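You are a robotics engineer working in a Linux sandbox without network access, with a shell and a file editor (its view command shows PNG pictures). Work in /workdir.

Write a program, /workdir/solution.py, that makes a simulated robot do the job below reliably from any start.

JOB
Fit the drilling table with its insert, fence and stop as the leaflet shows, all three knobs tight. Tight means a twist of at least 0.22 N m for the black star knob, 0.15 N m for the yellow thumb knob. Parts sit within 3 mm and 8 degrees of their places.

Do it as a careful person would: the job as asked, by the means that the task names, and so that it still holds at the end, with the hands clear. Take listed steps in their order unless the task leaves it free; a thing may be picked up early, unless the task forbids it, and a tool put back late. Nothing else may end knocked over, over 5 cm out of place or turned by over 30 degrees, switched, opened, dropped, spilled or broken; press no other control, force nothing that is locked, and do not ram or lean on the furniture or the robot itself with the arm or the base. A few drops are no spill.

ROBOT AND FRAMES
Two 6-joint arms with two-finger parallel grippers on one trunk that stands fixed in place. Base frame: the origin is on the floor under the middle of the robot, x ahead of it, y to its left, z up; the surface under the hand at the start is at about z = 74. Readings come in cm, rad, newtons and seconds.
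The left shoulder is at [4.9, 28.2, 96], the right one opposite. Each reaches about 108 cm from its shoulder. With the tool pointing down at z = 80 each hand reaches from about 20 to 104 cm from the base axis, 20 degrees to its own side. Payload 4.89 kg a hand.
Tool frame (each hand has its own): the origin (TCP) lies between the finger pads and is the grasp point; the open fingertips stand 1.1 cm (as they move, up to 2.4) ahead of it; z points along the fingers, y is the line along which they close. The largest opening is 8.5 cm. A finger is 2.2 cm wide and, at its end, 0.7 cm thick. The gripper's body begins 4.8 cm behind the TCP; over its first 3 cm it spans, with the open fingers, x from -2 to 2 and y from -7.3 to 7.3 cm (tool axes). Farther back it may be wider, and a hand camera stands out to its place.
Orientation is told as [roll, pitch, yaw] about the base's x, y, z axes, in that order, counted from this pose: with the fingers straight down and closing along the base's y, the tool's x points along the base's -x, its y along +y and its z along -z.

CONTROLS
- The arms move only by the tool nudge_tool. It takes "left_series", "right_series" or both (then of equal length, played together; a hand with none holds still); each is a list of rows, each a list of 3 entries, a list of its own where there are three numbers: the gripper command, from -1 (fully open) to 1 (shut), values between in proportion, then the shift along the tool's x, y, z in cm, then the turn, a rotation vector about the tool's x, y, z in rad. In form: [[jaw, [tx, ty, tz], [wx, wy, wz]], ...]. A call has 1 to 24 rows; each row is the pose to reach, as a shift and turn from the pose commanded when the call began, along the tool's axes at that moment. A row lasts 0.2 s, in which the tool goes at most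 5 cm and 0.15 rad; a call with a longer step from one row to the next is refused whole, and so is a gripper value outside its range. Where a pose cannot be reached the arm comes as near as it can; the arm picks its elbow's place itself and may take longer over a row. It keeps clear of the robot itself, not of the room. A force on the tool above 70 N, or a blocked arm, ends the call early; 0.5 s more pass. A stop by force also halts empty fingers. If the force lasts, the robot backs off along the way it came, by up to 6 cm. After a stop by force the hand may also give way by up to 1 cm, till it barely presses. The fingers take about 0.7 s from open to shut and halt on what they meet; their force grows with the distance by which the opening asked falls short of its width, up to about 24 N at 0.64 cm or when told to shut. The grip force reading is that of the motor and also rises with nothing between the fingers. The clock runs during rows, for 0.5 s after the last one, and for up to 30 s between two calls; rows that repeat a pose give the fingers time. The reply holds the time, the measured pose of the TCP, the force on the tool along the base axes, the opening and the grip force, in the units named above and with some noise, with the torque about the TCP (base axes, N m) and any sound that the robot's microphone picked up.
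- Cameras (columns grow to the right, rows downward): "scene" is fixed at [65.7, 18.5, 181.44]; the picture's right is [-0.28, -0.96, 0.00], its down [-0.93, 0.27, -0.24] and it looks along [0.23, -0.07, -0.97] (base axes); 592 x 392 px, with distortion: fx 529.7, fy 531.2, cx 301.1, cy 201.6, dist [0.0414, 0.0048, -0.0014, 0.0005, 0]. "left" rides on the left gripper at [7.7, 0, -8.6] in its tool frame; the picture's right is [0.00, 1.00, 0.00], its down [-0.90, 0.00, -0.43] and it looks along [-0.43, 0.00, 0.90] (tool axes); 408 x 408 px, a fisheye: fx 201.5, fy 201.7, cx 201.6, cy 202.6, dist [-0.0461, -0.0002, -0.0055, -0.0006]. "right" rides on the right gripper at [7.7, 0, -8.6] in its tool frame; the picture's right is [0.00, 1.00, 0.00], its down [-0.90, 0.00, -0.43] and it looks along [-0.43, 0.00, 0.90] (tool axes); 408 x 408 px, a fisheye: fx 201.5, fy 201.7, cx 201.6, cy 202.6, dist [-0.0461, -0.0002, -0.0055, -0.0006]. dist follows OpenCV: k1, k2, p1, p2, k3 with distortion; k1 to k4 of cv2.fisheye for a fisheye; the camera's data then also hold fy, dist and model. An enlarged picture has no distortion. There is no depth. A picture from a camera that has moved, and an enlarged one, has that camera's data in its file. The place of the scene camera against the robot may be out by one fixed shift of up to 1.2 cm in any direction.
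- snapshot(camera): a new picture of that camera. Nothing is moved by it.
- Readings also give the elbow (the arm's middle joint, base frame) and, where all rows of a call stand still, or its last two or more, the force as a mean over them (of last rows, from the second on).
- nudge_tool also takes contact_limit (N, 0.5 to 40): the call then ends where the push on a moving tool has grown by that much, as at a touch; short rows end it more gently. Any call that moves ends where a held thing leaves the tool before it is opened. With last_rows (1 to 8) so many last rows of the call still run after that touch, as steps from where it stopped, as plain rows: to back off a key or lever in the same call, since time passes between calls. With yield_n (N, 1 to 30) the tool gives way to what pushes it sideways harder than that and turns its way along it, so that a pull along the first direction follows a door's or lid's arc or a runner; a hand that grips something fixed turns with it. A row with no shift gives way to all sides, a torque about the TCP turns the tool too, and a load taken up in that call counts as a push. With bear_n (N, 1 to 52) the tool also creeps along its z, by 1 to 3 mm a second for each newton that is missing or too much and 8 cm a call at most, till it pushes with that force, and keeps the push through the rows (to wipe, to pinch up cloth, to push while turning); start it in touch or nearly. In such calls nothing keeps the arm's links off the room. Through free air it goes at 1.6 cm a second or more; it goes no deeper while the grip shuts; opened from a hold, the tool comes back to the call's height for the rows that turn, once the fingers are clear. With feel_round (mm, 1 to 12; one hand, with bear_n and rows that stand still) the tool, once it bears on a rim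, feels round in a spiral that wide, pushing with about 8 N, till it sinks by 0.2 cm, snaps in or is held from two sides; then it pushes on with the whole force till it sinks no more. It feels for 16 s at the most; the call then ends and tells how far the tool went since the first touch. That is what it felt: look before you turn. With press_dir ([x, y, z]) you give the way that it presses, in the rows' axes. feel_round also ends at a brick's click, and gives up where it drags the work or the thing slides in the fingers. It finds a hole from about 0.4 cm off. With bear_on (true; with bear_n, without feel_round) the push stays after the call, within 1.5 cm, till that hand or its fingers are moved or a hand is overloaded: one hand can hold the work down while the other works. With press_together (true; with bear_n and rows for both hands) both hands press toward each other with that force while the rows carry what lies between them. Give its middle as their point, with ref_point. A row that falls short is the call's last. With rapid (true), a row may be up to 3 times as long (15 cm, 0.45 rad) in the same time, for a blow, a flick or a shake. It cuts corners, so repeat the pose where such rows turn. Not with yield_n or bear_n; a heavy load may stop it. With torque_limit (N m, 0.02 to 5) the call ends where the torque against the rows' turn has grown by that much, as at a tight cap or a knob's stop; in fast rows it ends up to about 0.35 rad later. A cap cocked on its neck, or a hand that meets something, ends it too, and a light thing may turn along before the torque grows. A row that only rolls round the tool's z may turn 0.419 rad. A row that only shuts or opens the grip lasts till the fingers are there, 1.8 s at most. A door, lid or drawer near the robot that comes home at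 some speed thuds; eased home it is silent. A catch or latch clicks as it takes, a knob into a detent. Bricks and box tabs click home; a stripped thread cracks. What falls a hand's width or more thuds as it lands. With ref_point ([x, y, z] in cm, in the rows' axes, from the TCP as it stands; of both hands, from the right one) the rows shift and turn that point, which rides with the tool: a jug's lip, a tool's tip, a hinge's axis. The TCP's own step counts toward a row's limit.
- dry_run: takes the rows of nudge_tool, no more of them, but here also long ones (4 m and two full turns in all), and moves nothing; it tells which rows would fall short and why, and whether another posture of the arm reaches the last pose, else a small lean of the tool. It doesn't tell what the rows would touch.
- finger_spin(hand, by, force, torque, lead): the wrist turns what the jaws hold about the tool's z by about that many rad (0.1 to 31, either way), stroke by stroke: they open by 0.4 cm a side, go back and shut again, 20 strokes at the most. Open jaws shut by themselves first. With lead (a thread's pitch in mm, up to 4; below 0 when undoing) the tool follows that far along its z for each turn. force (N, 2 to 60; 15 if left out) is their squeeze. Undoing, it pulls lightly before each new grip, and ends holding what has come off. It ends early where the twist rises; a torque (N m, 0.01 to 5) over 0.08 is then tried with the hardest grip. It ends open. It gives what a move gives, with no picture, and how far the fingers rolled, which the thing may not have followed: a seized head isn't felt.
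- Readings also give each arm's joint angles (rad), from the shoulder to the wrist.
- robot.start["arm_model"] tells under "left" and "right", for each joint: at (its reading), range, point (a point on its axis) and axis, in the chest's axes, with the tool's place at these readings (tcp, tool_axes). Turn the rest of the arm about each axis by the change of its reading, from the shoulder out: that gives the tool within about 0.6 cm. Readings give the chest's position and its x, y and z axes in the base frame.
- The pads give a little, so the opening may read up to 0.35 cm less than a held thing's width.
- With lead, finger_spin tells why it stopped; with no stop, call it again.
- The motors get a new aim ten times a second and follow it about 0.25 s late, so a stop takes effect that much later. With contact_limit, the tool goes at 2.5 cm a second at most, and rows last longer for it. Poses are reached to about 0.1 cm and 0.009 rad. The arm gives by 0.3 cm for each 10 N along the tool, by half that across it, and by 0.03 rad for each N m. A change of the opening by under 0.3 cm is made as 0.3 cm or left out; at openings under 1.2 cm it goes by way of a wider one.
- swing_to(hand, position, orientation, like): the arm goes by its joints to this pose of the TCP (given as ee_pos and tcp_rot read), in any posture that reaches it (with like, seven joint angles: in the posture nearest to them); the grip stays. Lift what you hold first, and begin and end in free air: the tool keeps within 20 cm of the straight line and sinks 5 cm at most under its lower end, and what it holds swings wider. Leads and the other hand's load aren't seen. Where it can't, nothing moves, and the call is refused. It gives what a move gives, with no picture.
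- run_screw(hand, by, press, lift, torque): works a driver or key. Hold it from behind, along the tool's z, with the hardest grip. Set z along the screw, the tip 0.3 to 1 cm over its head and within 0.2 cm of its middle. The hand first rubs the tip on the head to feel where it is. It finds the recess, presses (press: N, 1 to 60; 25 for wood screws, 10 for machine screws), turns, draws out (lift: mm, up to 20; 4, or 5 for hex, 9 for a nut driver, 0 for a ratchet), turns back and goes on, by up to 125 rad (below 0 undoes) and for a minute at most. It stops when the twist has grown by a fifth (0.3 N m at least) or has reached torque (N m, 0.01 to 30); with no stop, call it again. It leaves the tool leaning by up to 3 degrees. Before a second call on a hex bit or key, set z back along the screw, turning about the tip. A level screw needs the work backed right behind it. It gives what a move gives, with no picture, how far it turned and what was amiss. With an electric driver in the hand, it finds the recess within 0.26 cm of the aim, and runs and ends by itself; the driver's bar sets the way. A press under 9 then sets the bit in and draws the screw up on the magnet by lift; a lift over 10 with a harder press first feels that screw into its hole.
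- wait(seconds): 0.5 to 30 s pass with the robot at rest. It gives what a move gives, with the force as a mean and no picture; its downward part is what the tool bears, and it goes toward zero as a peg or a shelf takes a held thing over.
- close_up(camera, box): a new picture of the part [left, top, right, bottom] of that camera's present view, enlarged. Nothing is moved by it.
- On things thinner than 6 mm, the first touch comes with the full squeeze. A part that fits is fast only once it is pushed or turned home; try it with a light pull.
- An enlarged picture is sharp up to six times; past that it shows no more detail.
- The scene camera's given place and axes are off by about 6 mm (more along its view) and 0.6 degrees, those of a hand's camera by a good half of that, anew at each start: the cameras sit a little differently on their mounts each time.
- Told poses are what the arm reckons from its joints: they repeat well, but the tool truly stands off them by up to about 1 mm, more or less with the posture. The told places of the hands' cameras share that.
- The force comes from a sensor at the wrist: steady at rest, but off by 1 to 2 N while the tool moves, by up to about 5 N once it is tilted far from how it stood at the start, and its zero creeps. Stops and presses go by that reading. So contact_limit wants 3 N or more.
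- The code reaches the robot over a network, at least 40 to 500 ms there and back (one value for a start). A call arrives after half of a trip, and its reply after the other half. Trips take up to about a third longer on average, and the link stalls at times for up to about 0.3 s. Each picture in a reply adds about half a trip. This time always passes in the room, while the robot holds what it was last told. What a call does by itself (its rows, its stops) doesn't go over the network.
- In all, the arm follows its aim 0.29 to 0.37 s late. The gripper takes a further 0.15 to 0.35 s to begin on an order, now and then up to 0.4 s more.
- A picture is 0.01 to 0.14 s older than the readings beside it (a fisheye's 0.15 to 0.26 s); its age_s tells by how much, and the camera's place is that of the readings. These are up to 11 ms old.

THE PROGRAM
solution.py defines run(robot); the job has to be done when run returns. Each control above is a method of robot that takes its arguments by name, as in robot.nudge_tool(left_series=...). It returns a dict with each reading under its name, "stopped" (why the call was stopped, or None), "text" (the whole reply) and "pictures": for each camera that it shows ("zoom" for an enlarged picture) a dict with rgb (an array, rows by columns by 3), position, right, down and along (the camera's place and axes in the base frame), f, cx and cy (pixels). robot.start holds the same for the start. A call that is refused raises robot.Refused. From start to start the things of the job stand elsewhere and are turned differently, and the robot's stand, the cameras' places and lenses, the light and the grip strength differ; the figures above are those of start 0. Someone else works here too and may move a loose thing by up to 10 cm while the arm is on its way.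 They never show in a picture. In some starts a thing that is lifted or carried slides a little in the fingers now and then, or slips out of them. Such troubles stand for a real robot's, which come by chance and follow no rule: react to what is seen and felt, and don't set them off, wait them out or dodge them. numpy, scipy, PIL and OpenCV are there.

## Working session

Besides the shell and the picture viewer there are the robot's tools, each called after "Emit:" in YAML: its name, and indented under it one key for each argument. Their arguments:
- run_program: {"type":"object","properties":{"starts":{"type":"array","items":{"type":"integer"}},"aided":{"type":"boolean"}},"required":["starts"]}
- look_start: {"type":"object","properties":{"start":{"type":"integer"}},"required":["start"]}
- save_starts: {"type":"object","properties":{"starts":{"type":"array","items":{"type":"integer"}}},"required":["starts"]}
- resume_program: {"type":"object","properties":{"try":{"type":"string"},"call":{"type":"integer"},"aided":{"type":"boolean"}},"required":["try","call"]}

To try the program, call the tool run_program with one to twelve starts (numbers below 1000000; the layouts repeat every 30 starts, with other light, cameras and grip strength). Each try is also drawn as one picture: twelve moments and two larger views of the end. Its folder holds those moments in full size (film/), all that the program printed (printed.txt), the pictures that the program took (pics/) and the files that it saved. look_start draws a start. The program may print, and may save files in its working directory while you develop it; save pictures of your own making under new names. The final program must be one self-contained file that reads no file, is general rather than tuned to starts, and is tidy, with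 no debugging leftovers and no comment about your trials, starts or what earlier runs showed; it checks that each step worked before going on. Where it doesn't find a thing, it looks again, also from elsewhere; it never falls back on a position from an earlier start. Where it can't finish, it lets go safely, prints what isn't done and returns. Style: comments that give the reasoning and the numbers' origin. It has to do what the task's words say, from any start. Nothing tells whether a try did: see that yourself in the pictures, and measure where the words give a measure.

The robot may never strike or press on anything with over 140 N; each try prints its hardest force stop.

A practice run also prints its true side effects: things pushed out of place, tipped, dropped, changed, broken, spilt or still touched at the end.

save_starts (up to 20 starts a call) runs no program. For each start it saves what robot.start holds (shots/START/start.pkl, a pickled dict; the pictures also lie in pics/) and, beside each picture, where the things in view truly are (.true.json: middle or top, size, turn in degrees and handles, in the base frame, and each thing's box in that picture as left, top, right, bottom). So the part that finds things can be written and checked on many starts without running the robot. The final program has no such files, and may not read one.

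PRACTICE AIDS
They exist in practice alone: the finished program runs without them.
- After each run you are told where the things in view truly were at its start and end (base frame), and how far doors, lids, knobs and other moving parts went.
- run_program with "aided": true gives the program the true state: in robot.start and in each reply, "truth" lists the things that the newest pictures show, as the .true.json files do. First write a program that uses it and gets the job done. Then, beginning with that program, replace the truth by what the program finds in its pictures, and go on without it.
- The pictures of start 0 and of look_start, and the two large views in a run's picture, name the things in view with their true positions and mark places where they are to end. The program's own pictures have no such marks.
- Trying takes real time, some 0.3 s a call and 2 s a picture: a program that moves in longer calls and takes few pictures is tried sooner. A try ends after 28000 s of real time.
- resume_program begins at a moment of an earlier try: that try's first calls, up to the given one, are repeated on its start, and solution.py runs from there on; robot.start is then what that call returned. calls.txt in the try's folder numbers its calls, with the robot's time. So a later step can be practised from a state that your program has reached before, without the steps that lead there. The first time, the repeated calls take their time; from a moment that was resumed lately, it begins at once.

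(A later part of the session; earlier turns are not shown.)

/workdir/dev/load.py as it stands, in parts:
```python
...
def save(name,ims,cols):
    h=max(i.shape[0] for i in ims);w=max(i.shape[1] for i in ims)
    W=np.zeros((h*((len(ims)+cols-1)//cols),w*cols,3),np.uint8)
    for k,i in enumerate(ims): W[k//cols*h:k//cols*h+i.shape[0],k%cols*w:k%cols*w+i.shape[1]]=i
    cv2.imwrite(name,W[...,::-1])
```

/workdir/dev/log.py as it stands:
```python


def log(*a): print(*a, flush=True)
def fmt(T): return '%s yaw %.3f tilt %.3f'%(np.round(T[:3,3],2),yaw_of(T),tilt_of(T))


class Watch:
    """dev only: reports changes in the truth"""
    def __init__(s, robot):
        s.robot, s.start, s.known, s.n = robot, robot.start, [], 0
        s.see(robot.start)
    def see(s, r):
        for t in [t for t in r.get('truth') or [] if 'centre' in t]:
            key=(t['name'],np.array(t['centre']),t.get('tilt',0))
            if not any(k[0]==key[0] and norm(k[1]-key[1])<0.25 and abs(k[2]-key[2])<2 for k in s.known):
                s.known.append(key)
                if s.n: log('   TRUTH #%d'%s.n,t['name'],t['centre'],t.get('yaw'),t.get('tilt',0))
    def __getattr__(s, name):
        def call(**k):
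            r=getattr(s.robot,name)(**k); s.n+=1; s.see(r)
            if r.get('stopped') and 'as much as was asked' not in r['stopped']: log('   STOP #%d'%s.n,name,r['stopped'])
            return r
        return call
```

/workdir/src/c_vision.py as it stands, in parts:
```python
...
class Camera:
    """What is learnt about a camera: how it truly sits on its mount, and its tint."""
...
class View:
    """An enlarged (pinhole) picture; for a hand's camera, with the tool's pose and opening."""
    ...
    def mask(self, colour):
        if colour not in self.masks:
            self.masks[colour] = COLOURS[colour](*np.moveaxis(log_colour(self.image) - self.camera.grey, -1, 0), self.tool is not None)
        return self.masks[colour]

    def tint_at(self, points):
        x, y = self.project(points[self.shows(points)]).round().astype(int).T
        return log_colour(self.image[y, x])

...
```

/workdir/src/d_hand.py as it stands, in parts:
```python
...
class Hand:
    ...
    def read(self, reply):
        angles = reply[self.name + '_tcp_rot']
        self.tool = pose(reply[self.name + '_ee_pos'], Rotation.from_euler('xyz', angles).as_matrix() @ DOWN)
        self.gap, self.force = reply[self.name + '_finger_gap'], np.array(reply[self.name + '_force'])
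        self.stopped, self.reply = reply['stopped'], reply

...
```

```bash
cd /workdir; cat src/c_vision.py
```

```text
# ----------------------------------------------------------------------------------- vision

def log_colour(rgb):
    """Redness, yellowness and brightness as logarithms, so that shade hardly changes a hue."""
    c = np.log(np.asarray(rgb, np.float32) + 8)
    return np.stack([c[..., 0] - c[..., 1], c[..., 1] - c[..., 2], c[..., 1]], -1)


# Colours are taken against the grey bench as the same camera sees it. Lit faces read (red,
# yellow): table 0.1, 0.05; insert 0.3, 0.3; fence 0.45, 0.3; stop 0.7, 0.25; thumb knob 0.1, 0.45;
# the blue boards -0.15, -0.15. Shaded faces read up to twice that.
COLOURS = {
    'pale': lambda r, y, v, lit: (v > 0.1) & (r > -0.02) & (r < 0.25),
    'brown': lambda r, y, v, lit: (r > 0.17) & (r < 0.6) & (y > 0.6 * r),
    'wood': lambda r, y, v, lit: (r > 0.16) & (r < 0.9) & (y > 0.35 * r),
    'red': lambda r, y, v, lit: (r > 0.42) & (y < 0.55 * r),
    'yellow': lambda r, y, v, lit: (y > 0.22) & (r < 0.5 * y),
    'blue': lambda r, y, v, lit: (r + y < -0.17) & (r < -0.06),
    'black': lambda r, y, v, lit: (v < -0.55 + 0.35 * lit) & (abs(r) < 0.14) & (y < 0.06) & (r + y > -0.25),
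    'steel': lambda r, y, v, lit: (v > -0.7) & (abs(r) < 0.16) & (abs(y) < 0.2),
}


class Camera:
    """What is learnt about a camera: how it truly sits on its mount, and its tint."""

    def __init__(self, name):
        self.name, self.mount, self.grey = name, np.eye(4), np.zeros(3)


class View:
    """An enlarged (pinhole) picture; for a hand's camera, with the tool's pose and opening."""

    def __init__(self, picture, camera, tool=None, gap=None):
        self.camera, self.tool, self.gap = camera, tool, gap
        axes = np.array([picture['right'], picture['down'], picture['along']]).T
        self.told = pose(picture['position'], Rotation.from_matrix(axes).as_matrix())
        self.f, self.centre = picture['f'], np.array([picture['cx'], picture['cy']])
        self.image = cv2.GaussianBlur(picture['rgb'].astype(np.float32), (0, 0), 0.8)
        self.size, self.masks = np.array(self.image.shape[1::-1]), {}

    @property
    def frame(self):
        return self.told @ self.camera.mount

    def project(self, points):
        q = apply(inverse(self.frame), points)
        return self.f * q[..., :2] / np.maximum(q[..., 2:], 1e-3) + self.centre

    def on_plane(self, pixels, z):
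        """Where the sight lines through pixels meet the height z."""
        frame = self.frame
        rays = np.insert((np.asarray(pixels) - self.centre) / self.f, 2, 1, axis=-1) @ frame[:3, :3].T
        return frame[:3, 3] + rays * (z - frame[2, 3]) / np.minimum(rays[..., 2:], -1e-3)

    def scale(self, point):
        """Pixels to the cm at a point."""
        return self.f / max(apply(inverse(self.frame), point)[2], 1.0)

    def mask(self, colour):
        if colour not in self.masks:
            self.masks[colour] = COLOURS[colour](*np.moveaxis(log_colour(self.image) - self.camera.grey, -1, 0), self.tool is not None)
        return self.masks[colour]

    def tint_at(self, points):
        x, y = self.project(points[self.shows(points)]).round().astype(int).T
        return log_colour(self.image[y, x])

    def shows(self, points, others=()):
        """Which points are in the picture, hidden neither by the gripper nor by others."""
        pixels, eye = self.project(points), self.frame[:3, 3]
        seen = ((pixels > 3) & (pixels < self.size - 4)).all(1)
        for shape, T in others:
            seen &= ~shape.hides(apply(inverse(T), points), apply(inverse(T), eye), -0.08)
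        if self.tool is not None:
            local, eye = apply(inverse(self.tool), points), apply(inverse(self.tool), eye)
            for box in gripper_boxes(self.gap)[:-1]:
                seen &= ~behind_box(local, eye, *box, -0.08)
        return seen

    def edges_of(self, shape, T, others=(), anywhere=False):
        """The model's edge points in view: in space, in the picture, and their normals there."""
        points, directions = shape.seen_from(apply(inverse(T), self.frame[:3, 3]))
        points, ahead = apply(T, points), apply(T, points + 0.01 * directions)
        seen = self.shows(points, others) | anywhere
        pixels = self.project(points[seen])
        along = unit(self.project(ahead[seen]) - pixels)
        return points[seen], pixels, along[:, ::-1] * (1, -1)

    def nearest_edges(self, pixels, normals, reach):
        """How far along each normal the likeliest edge lies, and whether there is one."""
        steps = np.arange(-reach - 0.5, reach + 0.51, 0.5)
        probes = pixels[:, None] + steps[:, None] * normals[:, None]
        aside = normals[:, None, ::-1] * (1, -1)
        profile = sum(cv2.remap(self.image, (probes + k * aside).astype(np.float32), None,
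                                cv2.INTER_CUBIC, borderMode=cv2.BORDER_REPLICATE)
                      for k in (-1.5, 0, 1.5)) / 3
        slope, steps = norm(profile[:, 2:] - profile[:, :-2], axis=2), steps[1:-1]
        before, here, after = slope[:, :-2], slope[:, 1:-1], slope[:, 2:]
        # Grain makes slopes up to about 3 grey levels a pixel; above 25 an edge is beyond doubt.
        peaks = np.where((here >= before) & (here >= after) & (here > 4), np.minimum(here, 25), 0)
        best = (peaks * np.exp(-(steps[1:-1] / reach) ** 2)).argmax(1)
        a, b, c, peak = (m[np.arange(len(best)), best] for m in (before, here, after, peaks))
        return steps[1:-1][best] + 0.25 * (a - c) / np.minimum(a - 2 * b + c, -1e-6), peak > 0


# How far a fit may stray from its first guess: x, y, z, then the turns about these axes.
LEVEL = (1, 1, 1e-3, 1e-4, 1e-4, 0.3)          # upright, at a known height
UPRIGHT = (1, 1, 1, 1e-4, 1e-4, 0.3)
FREE = (1, 1, 1, 0.3, 0.3, 0.3)
FOUND = 0.74                                   # true fits match 0.8 to 1, false ones up to 0.7
MOUNT_DOUBT = (0.4, 0.4, 0.6, 0.007, 0.007, 0.007)      # as the cameras' data sheet gives it


def refine(shape, T, views, doubt=LEVEL, reach=0.3, others=(), axes=np.eye(3), calibrate=False):
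    """Move the pose until the model's edges lie on the pictures' (robust least squares, with a
    search that narrows from reach cm to two pixels). The doubt counts along the given axes. With
    calibrate, the camera's mount is solved for too. Returns the pose and the share of the edges
    in view that were matched."""
    frames = block_diag(axes, axes, np.eye(6))
    stiffness = frames / np.r_[doubt, MOUNT_DOUBT if calibrate else [1e-6] * 6] ** 2 @ frames.T
    if not shape.period:
        stiffness[3:6, 3:6] += 1e8 * np.outer(T[:3, 2], T[:3, 2])
    moved, camera, matched = np.zeros(12), views[0].camera, []
    for share in (1, 1, 0.6, 0.6, 0.35, 0.2, 0.1, 0.1):
        normal, gradient, matched = stiffness.copy(), -stiffness @ moved, []
        pivot = apply(T, shape.middle)
        for view in views:
            points, pixels, normals = view.edges_of(shape, T, others)
            if len(points) < 4:
                continue
            scale = view.scale(pivot)
            span = max(2.5, share * reach * scale, 0.05 * scale)
            offsets, found = view.nearest_edges(pixels, normals, span)
            matched.append(found & (abs(offsets) < 0.8 + 0.025 * scale))
            q = apply(inverse(view.frame), points)
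            in_camera = view.f / q[:, 2:] * np.c_[normals, -(normals * q[:, :2]).sum(1) / q[:, 2]]
            in_base = in_camera @ view.frame[:3, :3].T
            J = np.c_[in_base, np.cross(points - pivot, in_base), -in_camera, -np.cross(q, in_camera)]
            # Neighbouring points err together, so each counts as no better than two pixels.
            weights = found / (1 + (offsets / (0.3 * span)) ** 2) / 2.0 ** 2
            normal += J.T @ (weights[:, None] * J)
            gradient += J.T @ (weights * offsets)
        step = np.linalg.solve(normal, gradient)
        moved += step
        T = pose(pivot + step[:3], turn(step[3:6])) @ pose(-pivot) @ T
        if calibrate:
            camera.mount = camera.mount @ pose(step[6:9], turn(step[9:]))
    matched = np.concatenate(matched) if matched else []
    return T, np.sum(matched) / max(len(matched), 30)


def colour_share(shape, T, view, others=()):
    """The share of the thing's outline in the picture that has its colour."""
    core = apply(T, shape.core)
    x, y = view.project(core[view.shows(core, others)]).round().astype(int).T
    return view.mask(shape.colour)[y, x].sum() / max(len(x), 8)


class Matcher:
    """Coarse search for a shape in a view, shrunk so that the shape is about 70 pixels across."""

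    BINS = 8

    def __init__(self, shape, view, near):
        self.shape, self.view = shape, view
        self.shrink = min(1.0, 35 / (view.scale(near) * min(shape.radius, 8)))
        small = cv2.resize(view.image, None, fx=self.shrink, fy=self.shrink, interpolation=cv2.INTER_AREA)
        dx, dy = (cv2.Sobel(small, cv2.CV_32F, k, 1 - k, scale=1 / 8) for k in (1, 0))
        whole = np.sqrt((dx ** 2 + dy ** 2).sum(2))
        self.layers = []
        for a in np.arange(self.BINS) * np.pi / self.BINS:
            slope = norm(dx * np.cos(a) + dy * np.sin(a), axis=2)
            edge = np.minimum(whole / 12, 1) * (slope / (whole + 1e-3)) ** 4
            self.layers.append(cv2.GaussianBlur(edge.astype(np.float32), (0, 0), 0.9))
        self.layers.append(cv2.resize(view.mask(shape.colour).astype(np.float32), small.shape[1::-1],
                                      interpolation=cv2.INTER_AREA))

    def bins(self, normals):
        return np.round(np.arctan2(normals[:, 1], normals[:, 0]) / np.pi * self.BINS).astype(int) % self.BINS

    def slide(self, T, reach, others=()):
        """The best score of the pose moved level by up to reach cm, and that moved pose."""
        shape, view = self.shape, self.view
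        _, pixels, normals = view.edges_of(shape, T, others)
        core = apply(T, shape.core)
        core = view.project(core[view.shows(core, others)])
        if len(pixels) < 15 or len(core) < 4:
            return 0.0, T
        every = 1 + len(pixels) // 120
        pixels, normals = pixels[::every], normals[::every]
        middle = apply(T, shape.middle)
        n = int(reach * view.scale(middle) * self.shrink) + 1
        scores = []
        for spots, layers in ((pixels, self.bins(normals)), (core, [self.BINS] * len(core))):
            scores.append(sum(cv2.getRectSubPix(self.layers[k], (2 * n + 1,) * 2, tuple(spot))
                              for spot, k in zip((spots + 0.5) * self.shrink - 0.5, layers)) / len(spots))
        score = scores[0] * (0.3 + scores[1])
        best = np.array(np.unravel_index(score.argmax(), score.shape))[::-1]
        there = view.on_plane(view.project(middle) + (best - n) / self.shrink, middle[2])
        return score.max(), shifted(T, there - middle)


def search(shape, view, guesses, reach, others=(), doubt=LEVEL, axes=np.eye(3)):
    """The best pose within reach of any of the guesses, and its worth from 0 to 1."""
    matcher = Matcher(shape, view, guesses[0][:3, 3])
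    ranked = sorted((matcher.slide(T, reach, others) for T in guesses), key=lambda r: -r[0])
    results = []
    for _, T in ranked[:3]:
        T = matcher.slide(T, 0.3 * reach, others)[1]     # the perspective has changed with the place
        T, matched = refine(shape, T, [view], doubt, 0.12 * min(shape.radius, 6), others, axes)
        results.append((T, matched * min(1.0, 0.4 + 1.5 * colour_share(shape, T, view, others))))
    return max(results, key=lambda r: r[1])


def turned_about(shape, T, spread=np.pi):
    """The pose turned about the upright through the shape's middle, by up to spread each way."""
    if not shape.period:
        return [T]
    spread = min(spread, shape.period / 2 if tilt_of(T) < 0.1 else np.pi)
    step = 0.07 if shape.radius > 8 else 0.17
    middle = apply(T, shape.middle)
    angles = np.linspace(-spread, spread, 2 * int(np.ceil(spread / step)) + 1)
    return [flat(*middle, a) @ pose(-middle) @ T for a in angles]


def likely_places(shape, view, z, allowed, others, count):
    """Places at height z, best first with their promise, where the view has a patch of the shape's
    colour and size, or a washer's ring. Left out: where allowed says no, and the other things."""
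    middle = view.on_plane(view.size / 2, z)
    across = shape.radius * view.scale(middle)
    taken = np.zeros(view.size[::-1], np.uint8)
    for other, T in others:
        if other.colour == shape.colour or other is FENCE and shape in (INSERT, STOP):
            cv2.fillConvexPoly(taken, cv2.convexHull(view.project(apply(T, other.points)).astype(np.int32)), 1)
    if shape is WASHER:
        matcher = Matcher(shape, view, middle)
        _, pixels, normals = view.edges_of(shape, pose(middle), anywhere=True)
        density = sum(cv2.getRectSubPix(matcher.layers[k], matcher.layers[k].shape[::-1], tuple(spot))
                      for spot, k in zip(pixels * matcher.shrink - 0.5, matcher.bins(normals)))
        density = cv2.resize(density / len(pixels), tuple(view.size)) * (1 - taken)
    else:
        mask = cv2.morphologyEx(view.mask(shape.colour) * (1 - taken), cv2.MORPH_CLOSE,
                                np.ones((int(0.5 * across) + 1,) * 2)).astype(np.float32)   # fills a knob's cap
        density = cv2.GaussianBlur(mask, (0, 0), 0.3 * across) - cv2.blur(mask, (int(2.5 * across),) * 2)
    grid = view.on_plane(np.dstack(np.meshgrid(*map(np.arange, view.size))), z)
    density = np.float32(density * allowed(grid))
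    places = []
    while len(places) < count and density.max() > 0.1:
        y, x = np.unravel_index(density.argmax(), density.shape)
        places.append((density[y, x], grid[y, x]))
        cv2.circle(density, (int(x), int(y)), int(0.7 * across) + 1, 0, -1)
    return places


def find(shape, views, allowed, others, rests, doubt=LEVEL):
    """The pose of a thing anywhere in these views, resting in one of the given ways, or None."""
    height = np.mean([apply(T, shape.middle)[2] for T in rests])
    places = [(promise, place, view) for view in views
              for promise, place in likely_places(shape, view, height, allowed, others, 6)]
    best, best_worth = None, FOUND
    for _, place, view in sorted(places, key=lambda p: -p[0])[:10]:
        for rest in rests:
            middle = apply(rest, shape.middle)
            guess = shifted(rest, view.on_plane(view.project(place), middle[2]) - middle)
            T, worth = search(shape, view, turned_about(shape, guess), 0.5 * shape.radius, others, doubt)
            twin = any(s is shape and norm((T - P)[:3, 3]) < shape.radius for s, P in others)
            log('      find', shape.name, fmt(T), 'worth %.2f' % worth)
            if worth > best_worth and allowed(apply(T, shape.middle)) and not twin:
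                best, best_worth = T, worth
        if best_worth > 0.86:
            break
    return best
```

```bash
cd /workdir; cat src/d_hand.py
```

```text
# ------------------------------------------------------------------------------------ hands

class Failed(Exception):
    """The job cannot be finished."""


class Retry(Exception):
    """Something was not as expected: look again and repeat the step."""


DOWN = np.diag([-1.0, 1.0, -1.0])
OPEN, SHUT = 8.5, 0.0


def tool_pose(position, yaw=0.0, lean=0.0):
    """Fingers down and closing along y at yaw 0; lean points them away from the camera's side."""
    return pose(position, turn((0, 0, yaw)) @ DOWN @ turn((0, -lean, 0)))


def tool_yaw(T):
    return np.arctan2(-T[0, 1], T[1, 1])


def between(A, B, step=4.0, angle=0.13):
    """Poses from A (left out) to B, within a row's limits of 5 cm and 0.15 rad. The turn about the
    upright goes the way that the wrist can: never through a yaw of 180 degrees."""
    shift, yaw = B[:3, 3] - A[:3, 3], tool_yaw(B) - tool_yaw(A)
    rest = rotvec(A[:3, :3].T @ turn((0, 0, -yaw)) @ B[:3, :3])
    n = int(max(1, np.ceil(norm(shift) / step), np.ceil((abs(yaw) + norm(rest)) / angle)))
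    return [pose(A[:3, 3] + s * shift, turn((0, 0, s * yaw)) @ A[:3, :3] @ turn(s * rest))
            for s in np.arange(1, n + 1) / n]


class Hand:
    def __init__(self, robot, name):
        self.robot, self.name, self.side = robot, name, 1 if name == 'left' else -1
        self.camera, self.opening = Camera(name), OPEN
        self.read(robot.start)
        self.aim = self.tool                      # rows count from the pose commanded last
        self.pivot = np.array(robot.start['arm_model'][name]['point'][0])
        self.lens = robot.start['pictures'][name]
        self.eye = inverse(self.tool) @ View(self.lens, self.camera).told

    def read(self, reply):
        angles = reply[self.name + '_tcp_rot']
        self.tool = pose(reply[self.name + '_ee_pos'], Rotation.from_euler('xyz', angles).as_matrix() @ DOWN)
        self.gap, self.force = reply[self.name + '_finger_gap'], np.array(reply[self.name + '_force'])
        self.stopped, self.reply = reply['stopped'], reply

    def rows(self, poses):
        jaw = float(1 - self.opening / 4.25)
        steps = [inverse(self.aim) @ T for T in poses]
        return {self.name + '_series': [[jaw, D[:3, 3].tolist(), rotvec(D[:3, :3]).tolist()] for D in steps]}

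    def play(self, poses, **options):
        """Run through the poses; returns whether it got to the end without a stop."""
        for first in range(0, len(poses), 22):
            part = poses[first:first + 22]
            self.read(self.robot.nudge_tool(**self.rows(part), **options))
            miss = inverse(part[-1]) @ self.tool
            miss = np.r_[miss[:3, 3], rotvec(miss[:3, :3])]
            # A free move lands within 0.1 cm and 0.009 rad of its aim, so the reading corrects
            # the aim kept here only in part; after anything else the reading is all there is.
            landed = not self.stopped and norm(miss[:3]) < 0.2 and norm(miss[3:]) < 0.015
            self.aim = part[-1] @ pose(0.3 * miss[:3], turn(0.3 * miss[3:])) if landed else self.tool
            log('    %s t=%.1f' % (self.name, self.reply['t']), np.round(self.tool[:3, 3], 2), 'F', self.force, 'gap', self.gap, (self.stopped or '')[:70], options or '')
            if self.stopped:
                return False
        return True

    def go(self, *targets, step=4.0, still=0, **options):
        """Straight moves through the targets, then as many rows at rest as still says."""
        poses = []
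        for A, B in zip((self.aim,) + targets, targets):
            poses += between(A, B, step)
        return self.play(poses + poses[-1:] * still, **options)

    def rise(self, by, **options):
        return self.go(shifted(self.aim, by * UP), **options)

    def touch_down(self, by):
        """Sink by short rows, so that a touch ends the move gently; returns whether it touched."""
        return not self.rise(-by, step=0.15, contact_limit=4)

    def grip(self, opening):
        self.opening = float(np.clip(opening, SHUT, OPEN))
        self.play([self.aim] * 3)

    def reaches(self, T):
        """With 1.5 cm to spare: at full stretch the arm moves badly."""
        outward = unit((T[:3, 3] - self.pivot) * (1, 1, 0))
        poses = [shifted(T, 1.5 * outward + z * UP) for z in (3, 0)]
        return 'every row is in reach' in self.robot.dry_run(**self.rows(poses))['text']

    def settle_at(self, T, tolerance=0.025):
        """The joints stick, so a move lands up to 0.07 cm off and small corrections are swallowed.
        Step aside and come back until the level error and the yaw are small."""
        self.go(T)
        for attempt in range(8):
            miss = inverse(T) @ self.tool
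            off, askew = norm((self.tool - T)[:2, 3]), abs(rotvec(miss[:3, :3])[2])
            if off < tolerance * (1 + attempt / 6) and askew < 0.003 * (1 + attempt / 6):
                return
            a = 2.4 * attempt
            aside = shifted(T, (0.3 * np.cos(a), 0.3 * np.sin(a), 0.3))
            self.go(aside @ pose(rotation=turn((0, 0, 0.04 * (askew > 0.003)))), T)

    def look(self, point, radius):
        """An enlarged picture of what lies within radius of the point."""
        q = apply(inverse(self.tool @ self.eye), point)
        angle = np.arccos(unit(q)[2])
        f, k1 = self.lens['f'], self.lens['dist'][0]
        middle = (self.lens['cx'], self.lens['cy']) + f * angle * (1 + k1 * angle ** 2) * unit(q[:2])
        half = np.clip(f * np.arctan(radius / norm(q)), 30, 140)
        size = np.array(self.lens['rgb'].shape[1::-1])
        middle = np.clip(middle, half, size - half)
        box = np.r_[middle - half, middle + half].astype(int).tolist()
        picture = self.robot.close_up(camera=self.name, box=box)['pictures']['zoom']
        # The camera's told place and the tool's have different offsets; moves go by the tool's.
        picture = dict(picture, position=(self.tool @ self.eye)[:3, 3])
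        return View(picture, self.camera, self.tool, self.gap)

    def viewpoint(self, point, distance, yaw, lean=0.0):
        """The tool pose from which the camera has the point straight ahead."""
        T = tool_pose((0, 0, 0), yaw, lean)
        return shifted(T, point - apply(T @ self.eye, (0, 0, distance)))
```

```bash
cd /workdir; cat src/e_job.py
```

```text
# -------------------------------------------------------------------------------------- job

class Grip:
    """Pads on two faces, width apart, about a point of the part; the fingertips go depth past it.
    Its yaw is the tool's in the part's frame, and play is how much wider the fingers come down."""

    def __init__(self, point, yaw, depth, width, play):
        self.point, self.yaw, self.depth, self.width, self.play = point, yaw, depth, width, play

    def tool(self, T, lean):
        return T @ tool_pose(self.point, self.yaw, lean) @ pose((0, 0, self.depth - fingertip_reach(self.width)))


def turns(count, first=0.0):
    return first + np.arange(count) * 2 * np.pi / count


# Grips are as deep as the part's place allows, since a part may slide in the fingers. The insert
# is best taken along the pocket's notches; across them, the fingers must leave its lower half free.
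GRIPS = {
    INSERT: [Grip((0, 0, 0.8), yaw, 0.55, 5.0, 0.7) for yaw in turns(2, np.pi / 2)]
            + [Grip((0, 0, 1.0), yaw, 0.35, 5.0, 0.7) for yaw in turns(2)],
    FENCE: [Grip((0, 0, 3.0), yaw, 1.2, 1.8, 1.2) for yaw in turns(2, np.pi / 2)],
    WASHER: [Grip((0, 0, 0.15), yaw, 0.65, 2.4, 1.0) for yaw in turns(8)],
    STAR: [Grip((0, 0, 3.45), yaw, 1.6, 3.8, 1.0) for yaw in turns(6)],
    THUMB: [Grip((0, 0, 2.2), yaw, 1.4, 2.75, 1.0) for yaw in turns(6)],
    STOP: [Grip((-2.4, 0, 4.2), yaw, 1.0, 3.4, 1.0) for yaw in turns(2)],
}
BOARD_Z, RISER_Z = BENCH_Z + BOARD_THICKNESS, BENCH_Z + 1.7
WORK_X = 65.0


def on_bench(points):
    """The part of the bench between its front edge and the leaflet that the arms can get to."""
    return (points[..., 0] > 45) & (points[..., 0] < 109) & (abs(points[..., 1]) < 64)


class Part:
    def __init__(self, shape, T):
        self.shape, self.pose, self.fitted = shape, T, False

    @property
    def middle(self):
        return apply(self.pose, self.shape.middle)


class Job:
    def __init__(self, robot):
        self.robot, self.scene, self.parts = robot, Camera('scene'), []
        self.left, self.right = Hand(robot, 'left'), Hand(robot, 'right')

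    def others(self, part):
        return [(p.shape, p.pose) for p in self.parts if p is not part]

    def update(self, part, T):
        log('  update', part.shape.name, fmt(T), 'by', np.round((T - part.pose)[:3, 3], 3), '%.3f' % wrap(yaw_of(T) - yaw_of(part.pose)))
        if part.fitted:
            change = T @ inverse(part.pose)
            for p in self.parts:
                if p.fitted and p is not part and (part.shape is TABLE or p.shape in (STOP, THUMB)):
                    p.pose = change @ p.pose
        part.pose = T

    # ---------------------------------------------------------------------------- moving

    def skyline(self, a, b, margin, load=None):
        """The top of the tallest thing within margin of the level line from a to b."""
        points = np.vstack([apply(p.pose, p.shape.extremes) for p in self.parts if p is not load] + [(*a[:2], BOARD_Z)])
        offsets, way = points[:, :2] - a[:2], (b - a)[:2]
        share = np.clip(offsets @ way / (way @ way + 1e-6), 0, 1)
        return points[norm(offsets - share[:, None] * way, axis=1) < margin, 2].max()

    def clearance(self, T, opening, part):
        """The least distance from the hand at T to the bench and to all things but the part."""
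        boxes = gripper_boxes(opening)
        points = apply(T, np.vstack([edge[0] for box in boxes for edge in box_edges(*box, 0.7)]))
        gaps = [points[:, 2].min() - BENCH_Z]
        for shape, P in self.others(part):
            if norm((P - T)[:3, 3]) < shape.radius + 22:
                local = apply(inverse(T) @ P, shape.extremes)
                gaps += [shape.distance(apply(inverse(P), points)).min()] + [box_distance(local, *b).min() for b in boxes]
        return min(gaps)

    def travel(self, hand, T, load=None):
        """Up, across and down to T, clear of everything known."""
        a, b = hand.aim[:3, 3], T[:3, 3]
        if load is None:
            height = self.skyline(a, b, 12) + 4.0
        else:
            below = hand.tool[2, 3] - apply(load.pose, load.shape.extremes)[:, 2].min()
            height = self.skyline(a, b, 4 + load.shape.radius, load) + max(below, 2.5) + 1.5
        start, end = (shifted(P, max(height - P[2, 3], 0) * UP) for P in (hand.aim, T))
        guarded = end[2, 3] > T[2, 3] + 0.5          # down among things, which may have been moved
        arrived = hand.go(*[start] * int(start[2, 3] > a[2]), end if guarded else T, still=0 if guarded else 3)
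        if not (arrived and (not guarded or hand.go(T, step=0.5, still=2, contact_limit=7))):
            if load:
                load.pose = shifted(load.pose, hand.tool[:3, 3] - a)
                load.pose[2, 3] = BOARD_Z
            raise Retry('the %s hand was stopped on its way' % hand.name)

    def park(self, hand):
        """Beside the robot, out of the other arm's way and the scene camera's view."""
        T = tool_pose((52, 48 * hand.side, 102))
        if norm((hand.aim - T)[:3, 3]) > 1:
            hand.go(shifted(hand.aim, max(0, 94 - hand.aim[2, 3]) * UP), T)

    def use(self, hand):
        self.park(self.right if hand is self.left else self.left)
        return hand

    def hand_for(self, part):
        return self.use(self.left if part.middle[1] > 3 else self.right)

    # --------------------------------------------------------------------------- looking

    def scene_views(self):
        """The whole view, then overlapping tiles of it enlarged 2.4 times."""
        self.park(self.left)
        self.park(self.right)
        size = np.array(self.robot.start['pictures']['scene']['rgb'].shape[1::-1])

        def enlarged(corner, share):
            box = np.r_[corner * size, (corner + share) * size].astype(int).tolist()
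            return View(self.robot.close_up(camera='scene', box=box)['pictures']['zoom'], self.scene)

        whole = enlarged(np.zeros(2), 1.0)
        self.learn_grey(whole, (62, 0))
        corners = [np.array([u, v]) for u in (0, 0.29, 0.58) for v in (0, 0.29, 0.58)]
        return whole, [enlarged(corner, 0.42) for corner in corners]

    def learn_grey(self, view, centre):
        grid = np.array([(centre[0] + x, centre[1] + y, BENCH_Z) for x in range(-12, 13, 2) for y in range(-30, 31, 2)])
        view.camera.grey = np.median(view.tint_at(grid), axis=0)
        log('grey', view.camera.name, view.camera.grey)

    def survey(self):
        whole, tiles = self.scene_views()
        for shape, z in ((TABLE, BENCH_Z + TABLE_THICKNESS), (FENCE, BOARD_Z), (STOP, BOARD_Z), (INSERT, BOARD_Z),
                         (STAR, BOARD_Z), (STAR, BOARD_Z), (THUMB, BOARD_Z), (WASHER, RISER_Z), (WASHER, RISER_Z),
                         (BOARD, BOARD_Z), (BOARD, BOARD_Z)):
            T = find(shape, [whole] if shape.radius > 8 else tiles, on_bench, self.others(None), [flat(0, 0, z)])
            if T is None:
                raise Failed('the %s was not found' % shape.name)
            log('survey', shape.name, fmt(T))
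            self.parts.append(Part(shape, T))
        self.table, self.fence = self.parts[:2]
        self.table.fitted = True

    def view_of(self, hand, point, distance, yaw, radius, lean=0.0):
        """Move so that the camera faces the point, fingertips clear of what is there, and look."""
        for more in (0, 0.15, 0.3, 0.45):
            T = hand.viewpoint(point, distance, yaw, lean + more)
            short = self.skyline(T[:3, 3], T[:3, 3], 8) + 4.0 - T[2, 3]
            T = hand.viewpoint(point, distance + 1.3 * max(short, 0), yaw, lean + more)
            if hand.reaches(T):
                break
        self.travel(hand, T)
        return hand.look(point, radius)

    def calibrate(self, hand):
        """Find how the hand's camera sits: the table must come out the same from every side."""
        hand.grip(OPEN)
        table, others = self.table, self.others(self.table)
        middle = apply(table.pose, (-1, 0, 0))
        views = [self.view_of(hand, middle, 25, yaw, 17, lean)
                 for yaw, lean in ((-1.5, 0), (-0.7, 0.3), (0, 0), (0.7, -0.3), (1.5, 0))]
        self.learn_grey(views[2], middle - (16, 0, 0))
        T = search(TABLE, views[2], turned_about(TABLE, table.pose, 0.07), 3, others)[0]
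        for reach in (1.0, 0.5, 0.2):
            T, matched = refine(TABLE, T, views, LEVEL, reach, others, calibrate=True)
        log('calib', hand.name, fmt(T), matched, np.round(hand.camera.mount[:3, 3], 2), np.round(rotvec(hand.camera.mount[:3, :3]), 4))
        if matched < 0.85:
            raise Retry('the table does not look the same from all sides')
        self.update(table, T)

    def measure(self, hand, part):
        """Look at a part from two sides; returns whether it is there."""
        shape, others, views, T = part.shape, self.others(part), [], part.pose
        for yaw, room in ((0.45, 3.5), (-0.45, 1.5)):
            views.append(self.view_of(hand, apply(T, shape.middle), 16 + 0.65 * shape.radius, yaw, shape.radius + room))
            T, worth = search(shape, views[-1], turned_about(shape, T, 0.1), room - 0.5, others, UPRIGHT)
            log('  measure', shape.name, fmt(T), 'worth %.2f' % worth)
            if worth < 0.6:
                return False
        for reach in (0.5, 0.15):
            T, matched = refine(shape, T, views, UPRIGHT, reach, others)
        log('  measure', shape.name, fmt(T), 'matched %.2f' % matched)
        if matched > 0.7:
            self.update(part, T)
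        return matched > 0.7

    def seek(self, part):
        """Find a part that is not where it was."""
        shape, others = part.shape, self.others(part)
        rests = [flat(0, 0, BENCH_Z + TABLE_THICKNESS if shape is TABLE else BOARD_Z)]
        hand = self.hand_for(part)
        hand.grip(OPEN)
        view = self.view_of(hand, part.middle, 30, 0, 20)
        T = find(shape, [view], on_bench, others, rests, UPRIGHT)
        if T is None:
            whole, tiles = self.scene_views()
            T = find(shape, [whole] if shape.radius > 8 else tiles, on_bench, others, rests)
        if T is None:
            raise Failed('the %s was not found again' % shape.name)
        self.update(part, T)

    def locate(self, part, hand=None):
        for _ in range(3):
            hand = self.use(hand) if hand else self.hand_for(part)
            if self.measure(hand, part):
                return hand
            self.seek(part)
        raise Failed('the %s cannot be made out' % part.shape.name)

    # -------------------------------------------------------------------------- handling

    def draw_table_near(self):
        """Two fingers spread in the pocket pull on its front wall, either side of the notch."""
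        hand, table = self.left, self.table
        hand.grip(2.0)
        G = tool_pose(apply(table.pose, (POCKET_X - 1.2, 0, fingertip_reach(2.0) - 1.1)), yaw_of(table.pose))
        self.travel(hand, shifted(G, 1.6 * UP))
        hand.touch_down(1.6)
        if hand.tool[2, 3] > G[2, 3] + 0.7:
            raise Retry('the fingers missed the pocket')
        goal = flat(WORK_X, *table.pose[1:3, 3])
        end = goal @ inverse(table.pose) @ hand.aim
        hand.go(shifted(end, (-0.4, 0, 0)), end, step=1.0)
        hand.rise(4)
        self.update(table, goal)

    def choose_grip(self, hand, part, liked_yaw):
        """The grip with the least lean and turn that is clear of other things and in reach."""
        ways = []
        for grip in GRIPS[part.shape]:
            for lean in (0, 0.1, 0.2, 0.3, 0.4):
                G = grip.tool(part.pose, lean)
                ways.append((abs(wrap(tool_yaw(G) - liked_yaw)) + 2 * lean + (abs(tool_yaw(G)) > 2.3) * 9, grip, lean))
        for room in (0.25, 0.1):
            for cost, grip, lean in sorted(ways, key=lambda w: w[0]):
                G = grip.tool(part.pose, lean)
                # Fingertips may come near what the part rests on, so they count from 0.6 cm higher.
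                if cost < 9 and self.clearance(shifted(G, 0.6 * UP), grip.width + grip.play, part) > room and hand.reaches(G):
                    return grip, lean
        raise Failed('there is no way to grip the %s' % part.shape.name)

    def pick(self, hand, part, liked_yaw):
        """Grip a located part and lift it; returns its pose in the tool's frame."""
        shape, others = part.shape, self.others(part)
        grip, lean = self.choose_grip(hand, part, liked_yaw)
        log('pick', shape.name, 'yaw %.2f' % grip.yaw, lean)
        hand.grip(grip.width + grip.play)
        above = apply(part.pose, shape.extremes)[:, 2].max() - apply(part.pose, grip.point)[2] + grip.depth + 0.8
        self.travel(hand, shifted(grip.tool(part.pose, lean), above * UP))
        T, matched = refine(shape, part.pose, [hand.look(part.middle, shape.radius + 0.7)], LEVEL, 0.3, others)
        log('  pregrasp matched %.2f' % matched)
        if matched < 0.6:
            raise Retry('the %s has moved' % shape.name)
        self.update(part, T)
        G = grip.tool(T, lean)
        hand.settle_at(shifted(G, above * UP), 0.06)
        if hand.touch_down(hand.tool[2, 3] - G[2, 3]):
            hand.rise(0.05)
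        log('  down to', '%.2f' % (hand.tool[2, 3] - G[2, 3]))
        if hand.tool[2, 3] > G[2, 3] + grip.depth + 0.05:
            raise Retry('the fingers met something above the %s' % shape.name)
        hand.grip(SHUT)
        if abs(hand.gap - grip.width) > 0.35:
            raise Retry('the fingers closed to %.1f cm on the %s' % (hand.gap, shape.name))
        held = inverse(hand.tool) @ T
        hand.rise(1.5, still=3)
        return self.check_hold(hand, part, held)

    def check_hold(self, hand, part, held):
        """Look how the part sits in the fingers now: it can slide and turn between the pads."""
        shape, T, axes = part.shape, hand.tool @ held, hand.tool[:3, :3]
        part.pose = T
        if hand.gap < 1.2:
            raise Retry('the %s slipped out of the fingers' % shape.name)
        view = hand.look(part.middle, shape.radius + 1.2)
        fits = [refine(shape, T, [view], (0.3, 0.1, 0.1, 0.03, 0.1, 0.03), 0.25, axes=axes)]
        if fits[0][1] < 0.93 or norm((fits[0][0] - T)[:3, 3]) > 0.15:
            pivot = pose((0, 0, fingertip_reach(hand.gap) - 1))
            guesses = [hand.tool @ pivot @ pose((0, 0, slide), turn((0, swing, 0))) @ inverse(pivot) @ held
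                       for slide in (0, 0.4, 0.8, 1.2) for swing in np.linspace(-0.4, 0.4, 17 if shape is FENCE else 7)]
            doubt = (0.5, 0.2, 0.5, 0.02, 0.2, 0.02)
            T = search(shape, view, guesses, 1.2, (), doubt, axes)[0]
            T, matched = refine(shape, T, [view], doubt, 0.15, axes=axes)
            log('  hold fits %.2f %.2f' % (fits[0][1], matched))
            fits.append((T, matched - 0.04))
        part.pose, matched = max(fits, key=lambda fit: fit[1])
        new = inverse(hand.tool) @ part.pose
        log('  hold', shape.name, np.round((new - held)[:3, 3], 2), np.round(rotvec(new[:3, :3] @ held[:3, :3].T), 3), 'matched %.2f' % matched)
        return new

    def seat(self, part, base, offset, entry, liked_yaw):
        """Bring the part to offset on base, coming straight down from entry cm above that."""
        shape = part.shape
        hand = self.locate(part)
        held = self.pick(hand, part, liked_yaw)
        came = yaw_of(part.pose)

        def over(height):
            goal = base.pose @ pose(np.add(offset, height * UP))
            if shape in (WASHER, STAR, THUMB):
                askew = wrap(liked_yaw - tool_yaw(goal @ inverse(held)))
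            else:
                askew = shape.period * round(wrap(came - yaw_of(goal)) / shape.period)
            return goal @ flat(0, 0, 0, askew) @ inverse(held)

        self.travel(hand, over(entry + 1.5), part)
        T, matched = refine(base.shape, base.pose, [hand.look(base.middle, 20)], LEVEL, 0.4, self.others(base))
        log('  base matched %.2f' % matched, np.round((T - base.pose)[:3, 3], 2), '%.3f' % (yaw_of(T) - yaw_of(base.pose)))
        held = self.check_hold(hand, part, held)
        hand.settle_at(over(entry + 0.4))
        hand.touch_down(entry + 0.6)
        left = hand.tool[2, 3] - over(0)[2, 3]
        log('  lowered', shape.name, 'left %.2f' % left, np.round((hand.tool - over(0))[:2, 3], 3))
        if left > entry - 0.3 - 0.3 * (entry > 1):
            hand.play([hand.aim] * 4, bear_n=8)
            left = hand.tool[2, 3] - over(0)[2, 3]
            log('  pushed', shape.name, 'left %.2f' % left, np.round((hand.tool - over(0))[:2, 3], 3))
        if left > entry - 0.3:
            hand.play([hand.aim] * 3, bear_n=8, feel_round=3, press_dir=(-hand.tool[2, :3]).tolist())
            log('  felt', hand.stopped, 'left %.2f' % (hand.tool[2, 3] - over(0)[2, 3]))
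        part.pose = hand.tool @ held
        hand.grip(hand.gap + (0.4 if shape is INSERT else 0.8))
        return hand

    def put(self, part, base, offset, entry, liked_yaw):
        hand = self.seat(part, base, offset, entry, liked_yaw)
        hand.rise(entry + 2)
        part.pose = shifted(part.pose, (apply(base.pose, offset) - part.pose[:3, 3]))
        part.pose = flat(*part.pose[:3, 3], yaw_of(part.pose))
        part.fitted = True
        hand.grip(OPEN)
        self.locate(base, hand)
        part.shape is INSERT or self.measure(hand, part)
        log('PUT', part.shape.name, fmt(inverse(base.pose) @ part.pose), offset)

    def screw(self, part, base, offset, travel, lead_in, pitch, torque):
        hand = self.seat(part, base, np.add(offset, travel * UP), lead_in, 0.0)
        hand.rise(4)
        part.pose = flat(*apply(base.pose, offset) + travel * UP, yaw_of(part.pose))
        part.fitted = True
        self.locate(base, hand)

    def attempt(self, step, *arguments):
        for _ in range(4):
            try:
                return step(*arguments)
            except Retry as reason:
                print('Trying again:', reason)
                for hand in (self.left, self.right):
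                    if hand.aim[2, 3] < 92:
                        hand.grip(hand.gap + 0.8)
                        hand.rise(6)
        raise Failed('gave up')

    def run(self):
        self.survey()
        table, fence, stop, insert, *stars, thumb = self.parts[:7]
        washers = self.parts[7:9]
        self.attempt(self.calibrate, self.left)
        self.attempt(self.draw_table_near)
        self.attempt(self.calibrate, self.use(self.right))
        self.locate(table, self.left)
        self.attempt(self.put, insert, table, (POCKET_X, 0, -INSERT_HEIGHT), INSERT_HEIGHT, np.pi / 2)
        self.attempt(self.put, fence, table, (STUD_X - HOLE_X, 0, 0), STUD_HEIGHT, np.pi / 2)
        self.locate(table, self.right)
        for washer, y in zip(washers, (STUD_Y, -STUD_Y)):
            self.attempt(self.put, washer, table, (STUD_X, y, FOOT_HEIGHT), STUD_HEIGHT - FOOT_HEIGHT, 0.0)
        for star, y in zip(stars, (STUD_Y, -STUD_Y)):
            self.attempt(self.screw, star, table, (STUD_X, y, FOOT_HEIGHT + WASHER_HEIGHT), 0.7, 0.5, 1.25, 0.35)
        self.locate(fence, self.left)
        self.attempt(self.put, stop, fence, (0, PIN_Y, FENCE_HEIGHT - TAB_UNDERSIDE), TAB_UNDERSIDE, 0.0)
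        self.locate(fence, self.right)
        self.attempt(self.screw, thumb, fence, (0, PIN_Y, FENCE_HEIGHT - TAB_UNDERSIDE + STOP_HEIGHT), 0.6, 0.4, 1.0, 0.25)
        self.park(self.right)


def run(robot):
    robot = Watch(robot)
    try:
        Job(robot).run()
    except Failed as reason:
        print('Not done:', reason)
```

```bash
cd /workdir; cat dev/load.py dev/t2.py dev/show.sh dev/mont.py; grep -n "def screw" -A 45 runs/020_start1/solution.py; ls runs/020_start1 runs/020_start1/film; nproc
```

```text
import pickle, time, sys, glob
src=''.join(open(f).read() for f in sorted(glob.glob('/workdir/src/*.py')))+open('/workdir/dev/log.py').read()
exec(compile(src,'src','exec'))
R0=np.diag([-1.,1,-1])
NAMES={'drilling table':TABLE,'drilling insert':INSERT,'drilling fence':FENCE,'fence stop':STOP,'fence washer':WASHER,'black star knob':STAR,'yellow thumb knob':THUMB,'knob board':BOARD,'fence board':BOARD}
def truth_pose(t):
    s=NAMES[t['name']]; yaw=np.radians(t['yaw']+90); x,y,_=t['centre']; z0,z1=t['foot_top_z']
    off={'fence':-2.26,'stop':1.135}.get(s.name,0)
    z=z0+2.5 if s is TABLE else z0
    if s in (STAR,THUMB): yaw+=np.pi/2
    return s,flat(x+off*np.cos(yaw),y+off*np.sin(yaw),z,yaw)
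def draw(view,items,scale=1):
    im=cv2.resize(np.clip(view.image,0,255).astype(np.uint8),None,fx=scale,fy=scale,interpolation=cv2.INTER_CUBIC)
    for s,T in items:
        _,px,_=view.edges_of(s,T)
        for u in px: cv2.circle(im,tuple(np.round((u+.5)*scale-.5).astype(int)),0 if scale<2 else 1,(0,255,0),-1)
    return im
def save(name,ims,cols):
    h=max(i.shape[0] for i in ims);w=max(i.shape[1] for i in ims)
    W=np.zeros((h*((len(ims)+cols-1)//cols),w*cols,3),np.uint8)
    for k,i in enumerate(ims): W[k//cols*h:k//cols*h+i.shape[0],k%cols*w:k%cols*w+i.shape[1]]=i
    cv2.imwrite(name,W[...,::-1])
exec(open('/workdir/dev/load.py').read())
log=lambda *a:None
for st in (3,5,8,12,16,17):
    d=pickle.load(open(f'runs/011_start{st}/shots.pkl','rb'))
    cam=Camera('scene')
    full=View(d['scene'],cam)
    g=np.array([[x,y,74] for x in range(50,76,3) for y in range(-30,40,3)]); cam.grey=np.median(full.tint_at(g),0)
    tiles=[View(t,cam) for t in d['tiles']]
    tr=[truth_pose(t) for t in d['truth'] if t['name'] in NAMES]
    allowed=lambda p:(p[...,0]>45)&(p[...,0]<108)&(abs(p[...,1])<62)
    others=[]; t0=time.time(); out=[]
    for s,z in ((TABLE,76.5),(FENCE,74.9),(STOP,74.9),(INSERT,74.9),(STAR,74.9),(STAR,74.9),(THUMB,74.9),(WASHER,75.7),(WASHER,75.7),(BOARD,74.9),(BOARD,74.9)):
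        T=find(s,[full] if s.radius>8 else tiles,allowed,others,[flat(0,0,z)])
        if T is None: out.append(s.name+' NONE'); continue
        Tt=min([P for a,P in tr if a is s] or [np.eye(4)],key=lambda P:norm((P-T)[:3,3]))
        out.append('%s %s %.2f'%(s.name[:3],np.round((T-Tt)[:2,3],1),wrap(yaw_of(T)-yaw_of(Tt),s.period or 1e-9)))
        others.append((s,T))
    print(st,'%.1fs'%(time.time()-t0),' | '.join(out))
grep -v "^    \|^survey\|measure\|update\|^grey\|TRUTH\|pregrasp" $1/printed.txt | cut -c1-${2:-150}
import sys,glob
from PIL import Image, ImageDraw
out,cols,scale=sys.argv[1],int(sys.argv[2]),float(sys.argv[3])
fs=sys.argv[4:]
ims=[Image.open(f).convert('RGB') for f in fs]
ims=[im.resize((int(im.width*scale),int(im.height*scale)),Image.LANCZOS) for im in ims]
w=max(i.width for i in ims);h=max(i.height for i in ims)
W=Image.new('RGB',(w*cols,h*((len(ims)+cols-1)//cols)))
for i,(im,f) in enumerate(zip(ims,fs)):
    ImageDraw.Draw(im).text((3,3),f.split('/')[-1],fill=(255,0,255))
    W.paste(im,((i%cols)*w,(i//cols)*h))
W.save(out)
928:    def screw(self, part, base, offset, pitch, torque):
929-        hand = self.seat(part, base, np.add(offset, 0.7 * UP), 0.5, 0.0)
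930-        grip = GRIPS[part.shape]
931-        part.pose = flat(*apply(base.pose, offset)[:2], part.pose[2, 3], yaw_of(part.pose))
932-        hand.grip(grip.width + 1.2)
933-        hand.settle_at(grip.tool(part.pose, wrap(-yaw_of(part.pose)) - wrap(-yaw_of(part.pose), np.pi / 3), 0), 0.04)
934-        for _ in range(5):
935-            hand.read(self.robot.finger_spin(hand=hand.name, by=31, force=15, torque=torque, lead=pitch))
936-            hand.aim, hand.opening = hand.tool, hand.gap
937-            log('  spin t=%.0f' % hand.reply['t'], fmt(hand.tool @ pose(rotation=DOWN)), hand.reply['fingers rolled'], hand.reply['strokes'], hand.stopped)
938-            if hand.stopped:
939-                break
940-        hand.grip(SHUT)
941-        for _ in range(3):
942-            hand.play([hand.aim @ flat(0, 0, 0, 0.02)] * 4)
943-            log('  twist', hand.reply[hand.name + '_ft_torque'])
944-        hand.grip(grip.width + 1.5)
945-        hand.rise(4)
946-        part.pose[2, 3] = apply(base.pose, offset)[2]
947-        part.fitted = True
948-        self.locate(base, hand)
949-
950-    def attempt(self, step, *arguments):
951-        for _ in range(4):
952-            try:
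953-                return step(*arguments)
954-            except Retry as reason:
955-                print('Trying again:', reason)
956-                for hand in (self.left, self.right):
957-                    if hand.aim[2, 3] < 92:
958-                        hand.grip(hand.gap + 0.8)
959-                        hand.rise(6)
960-        raise Failed('gave up')
961-
962-    def run(self):
963-        self.survey()
964-        table, fence, stop, insert, *stars, thumb = self.parts[:7]
965-        washers = self.parts[7:]
966-        self.attempt(self.calibrate, self.left)
967-        self.attempt(self.draw_table_near)
968-        self.attempt(self.calibrate, self.use(self.right))
969-        self.locate(table, self.left)
970-        self.attempt(self.put, insert, table, (POCKET_X, 0, -INSERT_HEIGHT), INSERT_HEIGHT, np.pi / 2)
971-        self.attempt(self.put, fence, table, (STUD_X - HOLE_X, 0, 0), STUD_HEIGHT, np.pi / 2)
972-        self.locate(table, self.right)
973-        for washer, y in zip(washers, (STUD_Y, -STUD_Y)):
runs/020_start1:
calls.txt
film
film.png
pics
printed.txt
solution.py

runs/020_start1/film:
00_0s.png
01_47s.png
02_73s.png
03_111s.png
04_159s.png
05_226s.png
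06_281s.png
07_392s.png
08_643s.png
09_927s.png
10_1030s.png
11_1227s.png
2
```

View /workdir/start0/pics/000_scene.png

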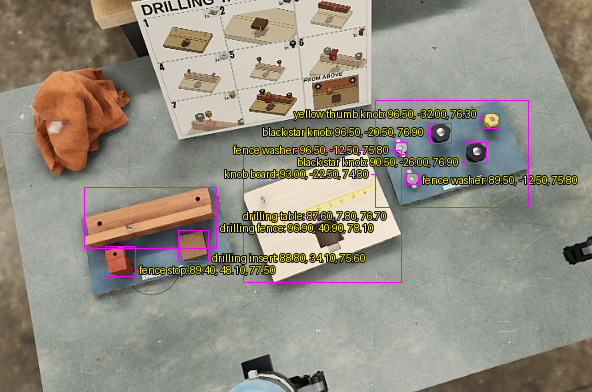

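```bash
cd /workdir; cat > dev/t4.py <<'E'
exec(open('/workdir/dev/load.py').read())
ims=[]
for st in (3,5,8,12,16,17):
    d=pickle.load(open(f'runs/011_start{st}/shots.pkl','rb'))
    cam=Camera('scene')
    full=View(d['scene'],cam)
    g=np.array([[x,y,74] for x in range(50,76,3) for y in range(-30,40,3)]); cam.grey=np.median(full.tint_at(g),0)
    im=np.clip(full.image,0,255).astype(np.uint8).copy(); im[full.mask('blue')]=(0,255,255)
    ims.append(cv2.resize(im,(640,424)))
    print(st,full.size,[(t['name'],t['centre'],t['yaw']) for t in d['truth'] if 'board' in t['name']])
save('pics/b1.png',ims,2)
E
python3 dev/t4.py; ls shots | head -30
```

```text
3 [592 392] []
5 [592 392] []
8 [592 392] []
12 [592 392] []
16 [592 392] []
17 [592 392] []
0
1
10
11
12
13
14
15
16
17
18
19
2
3
4
5
6
7
8
9
```

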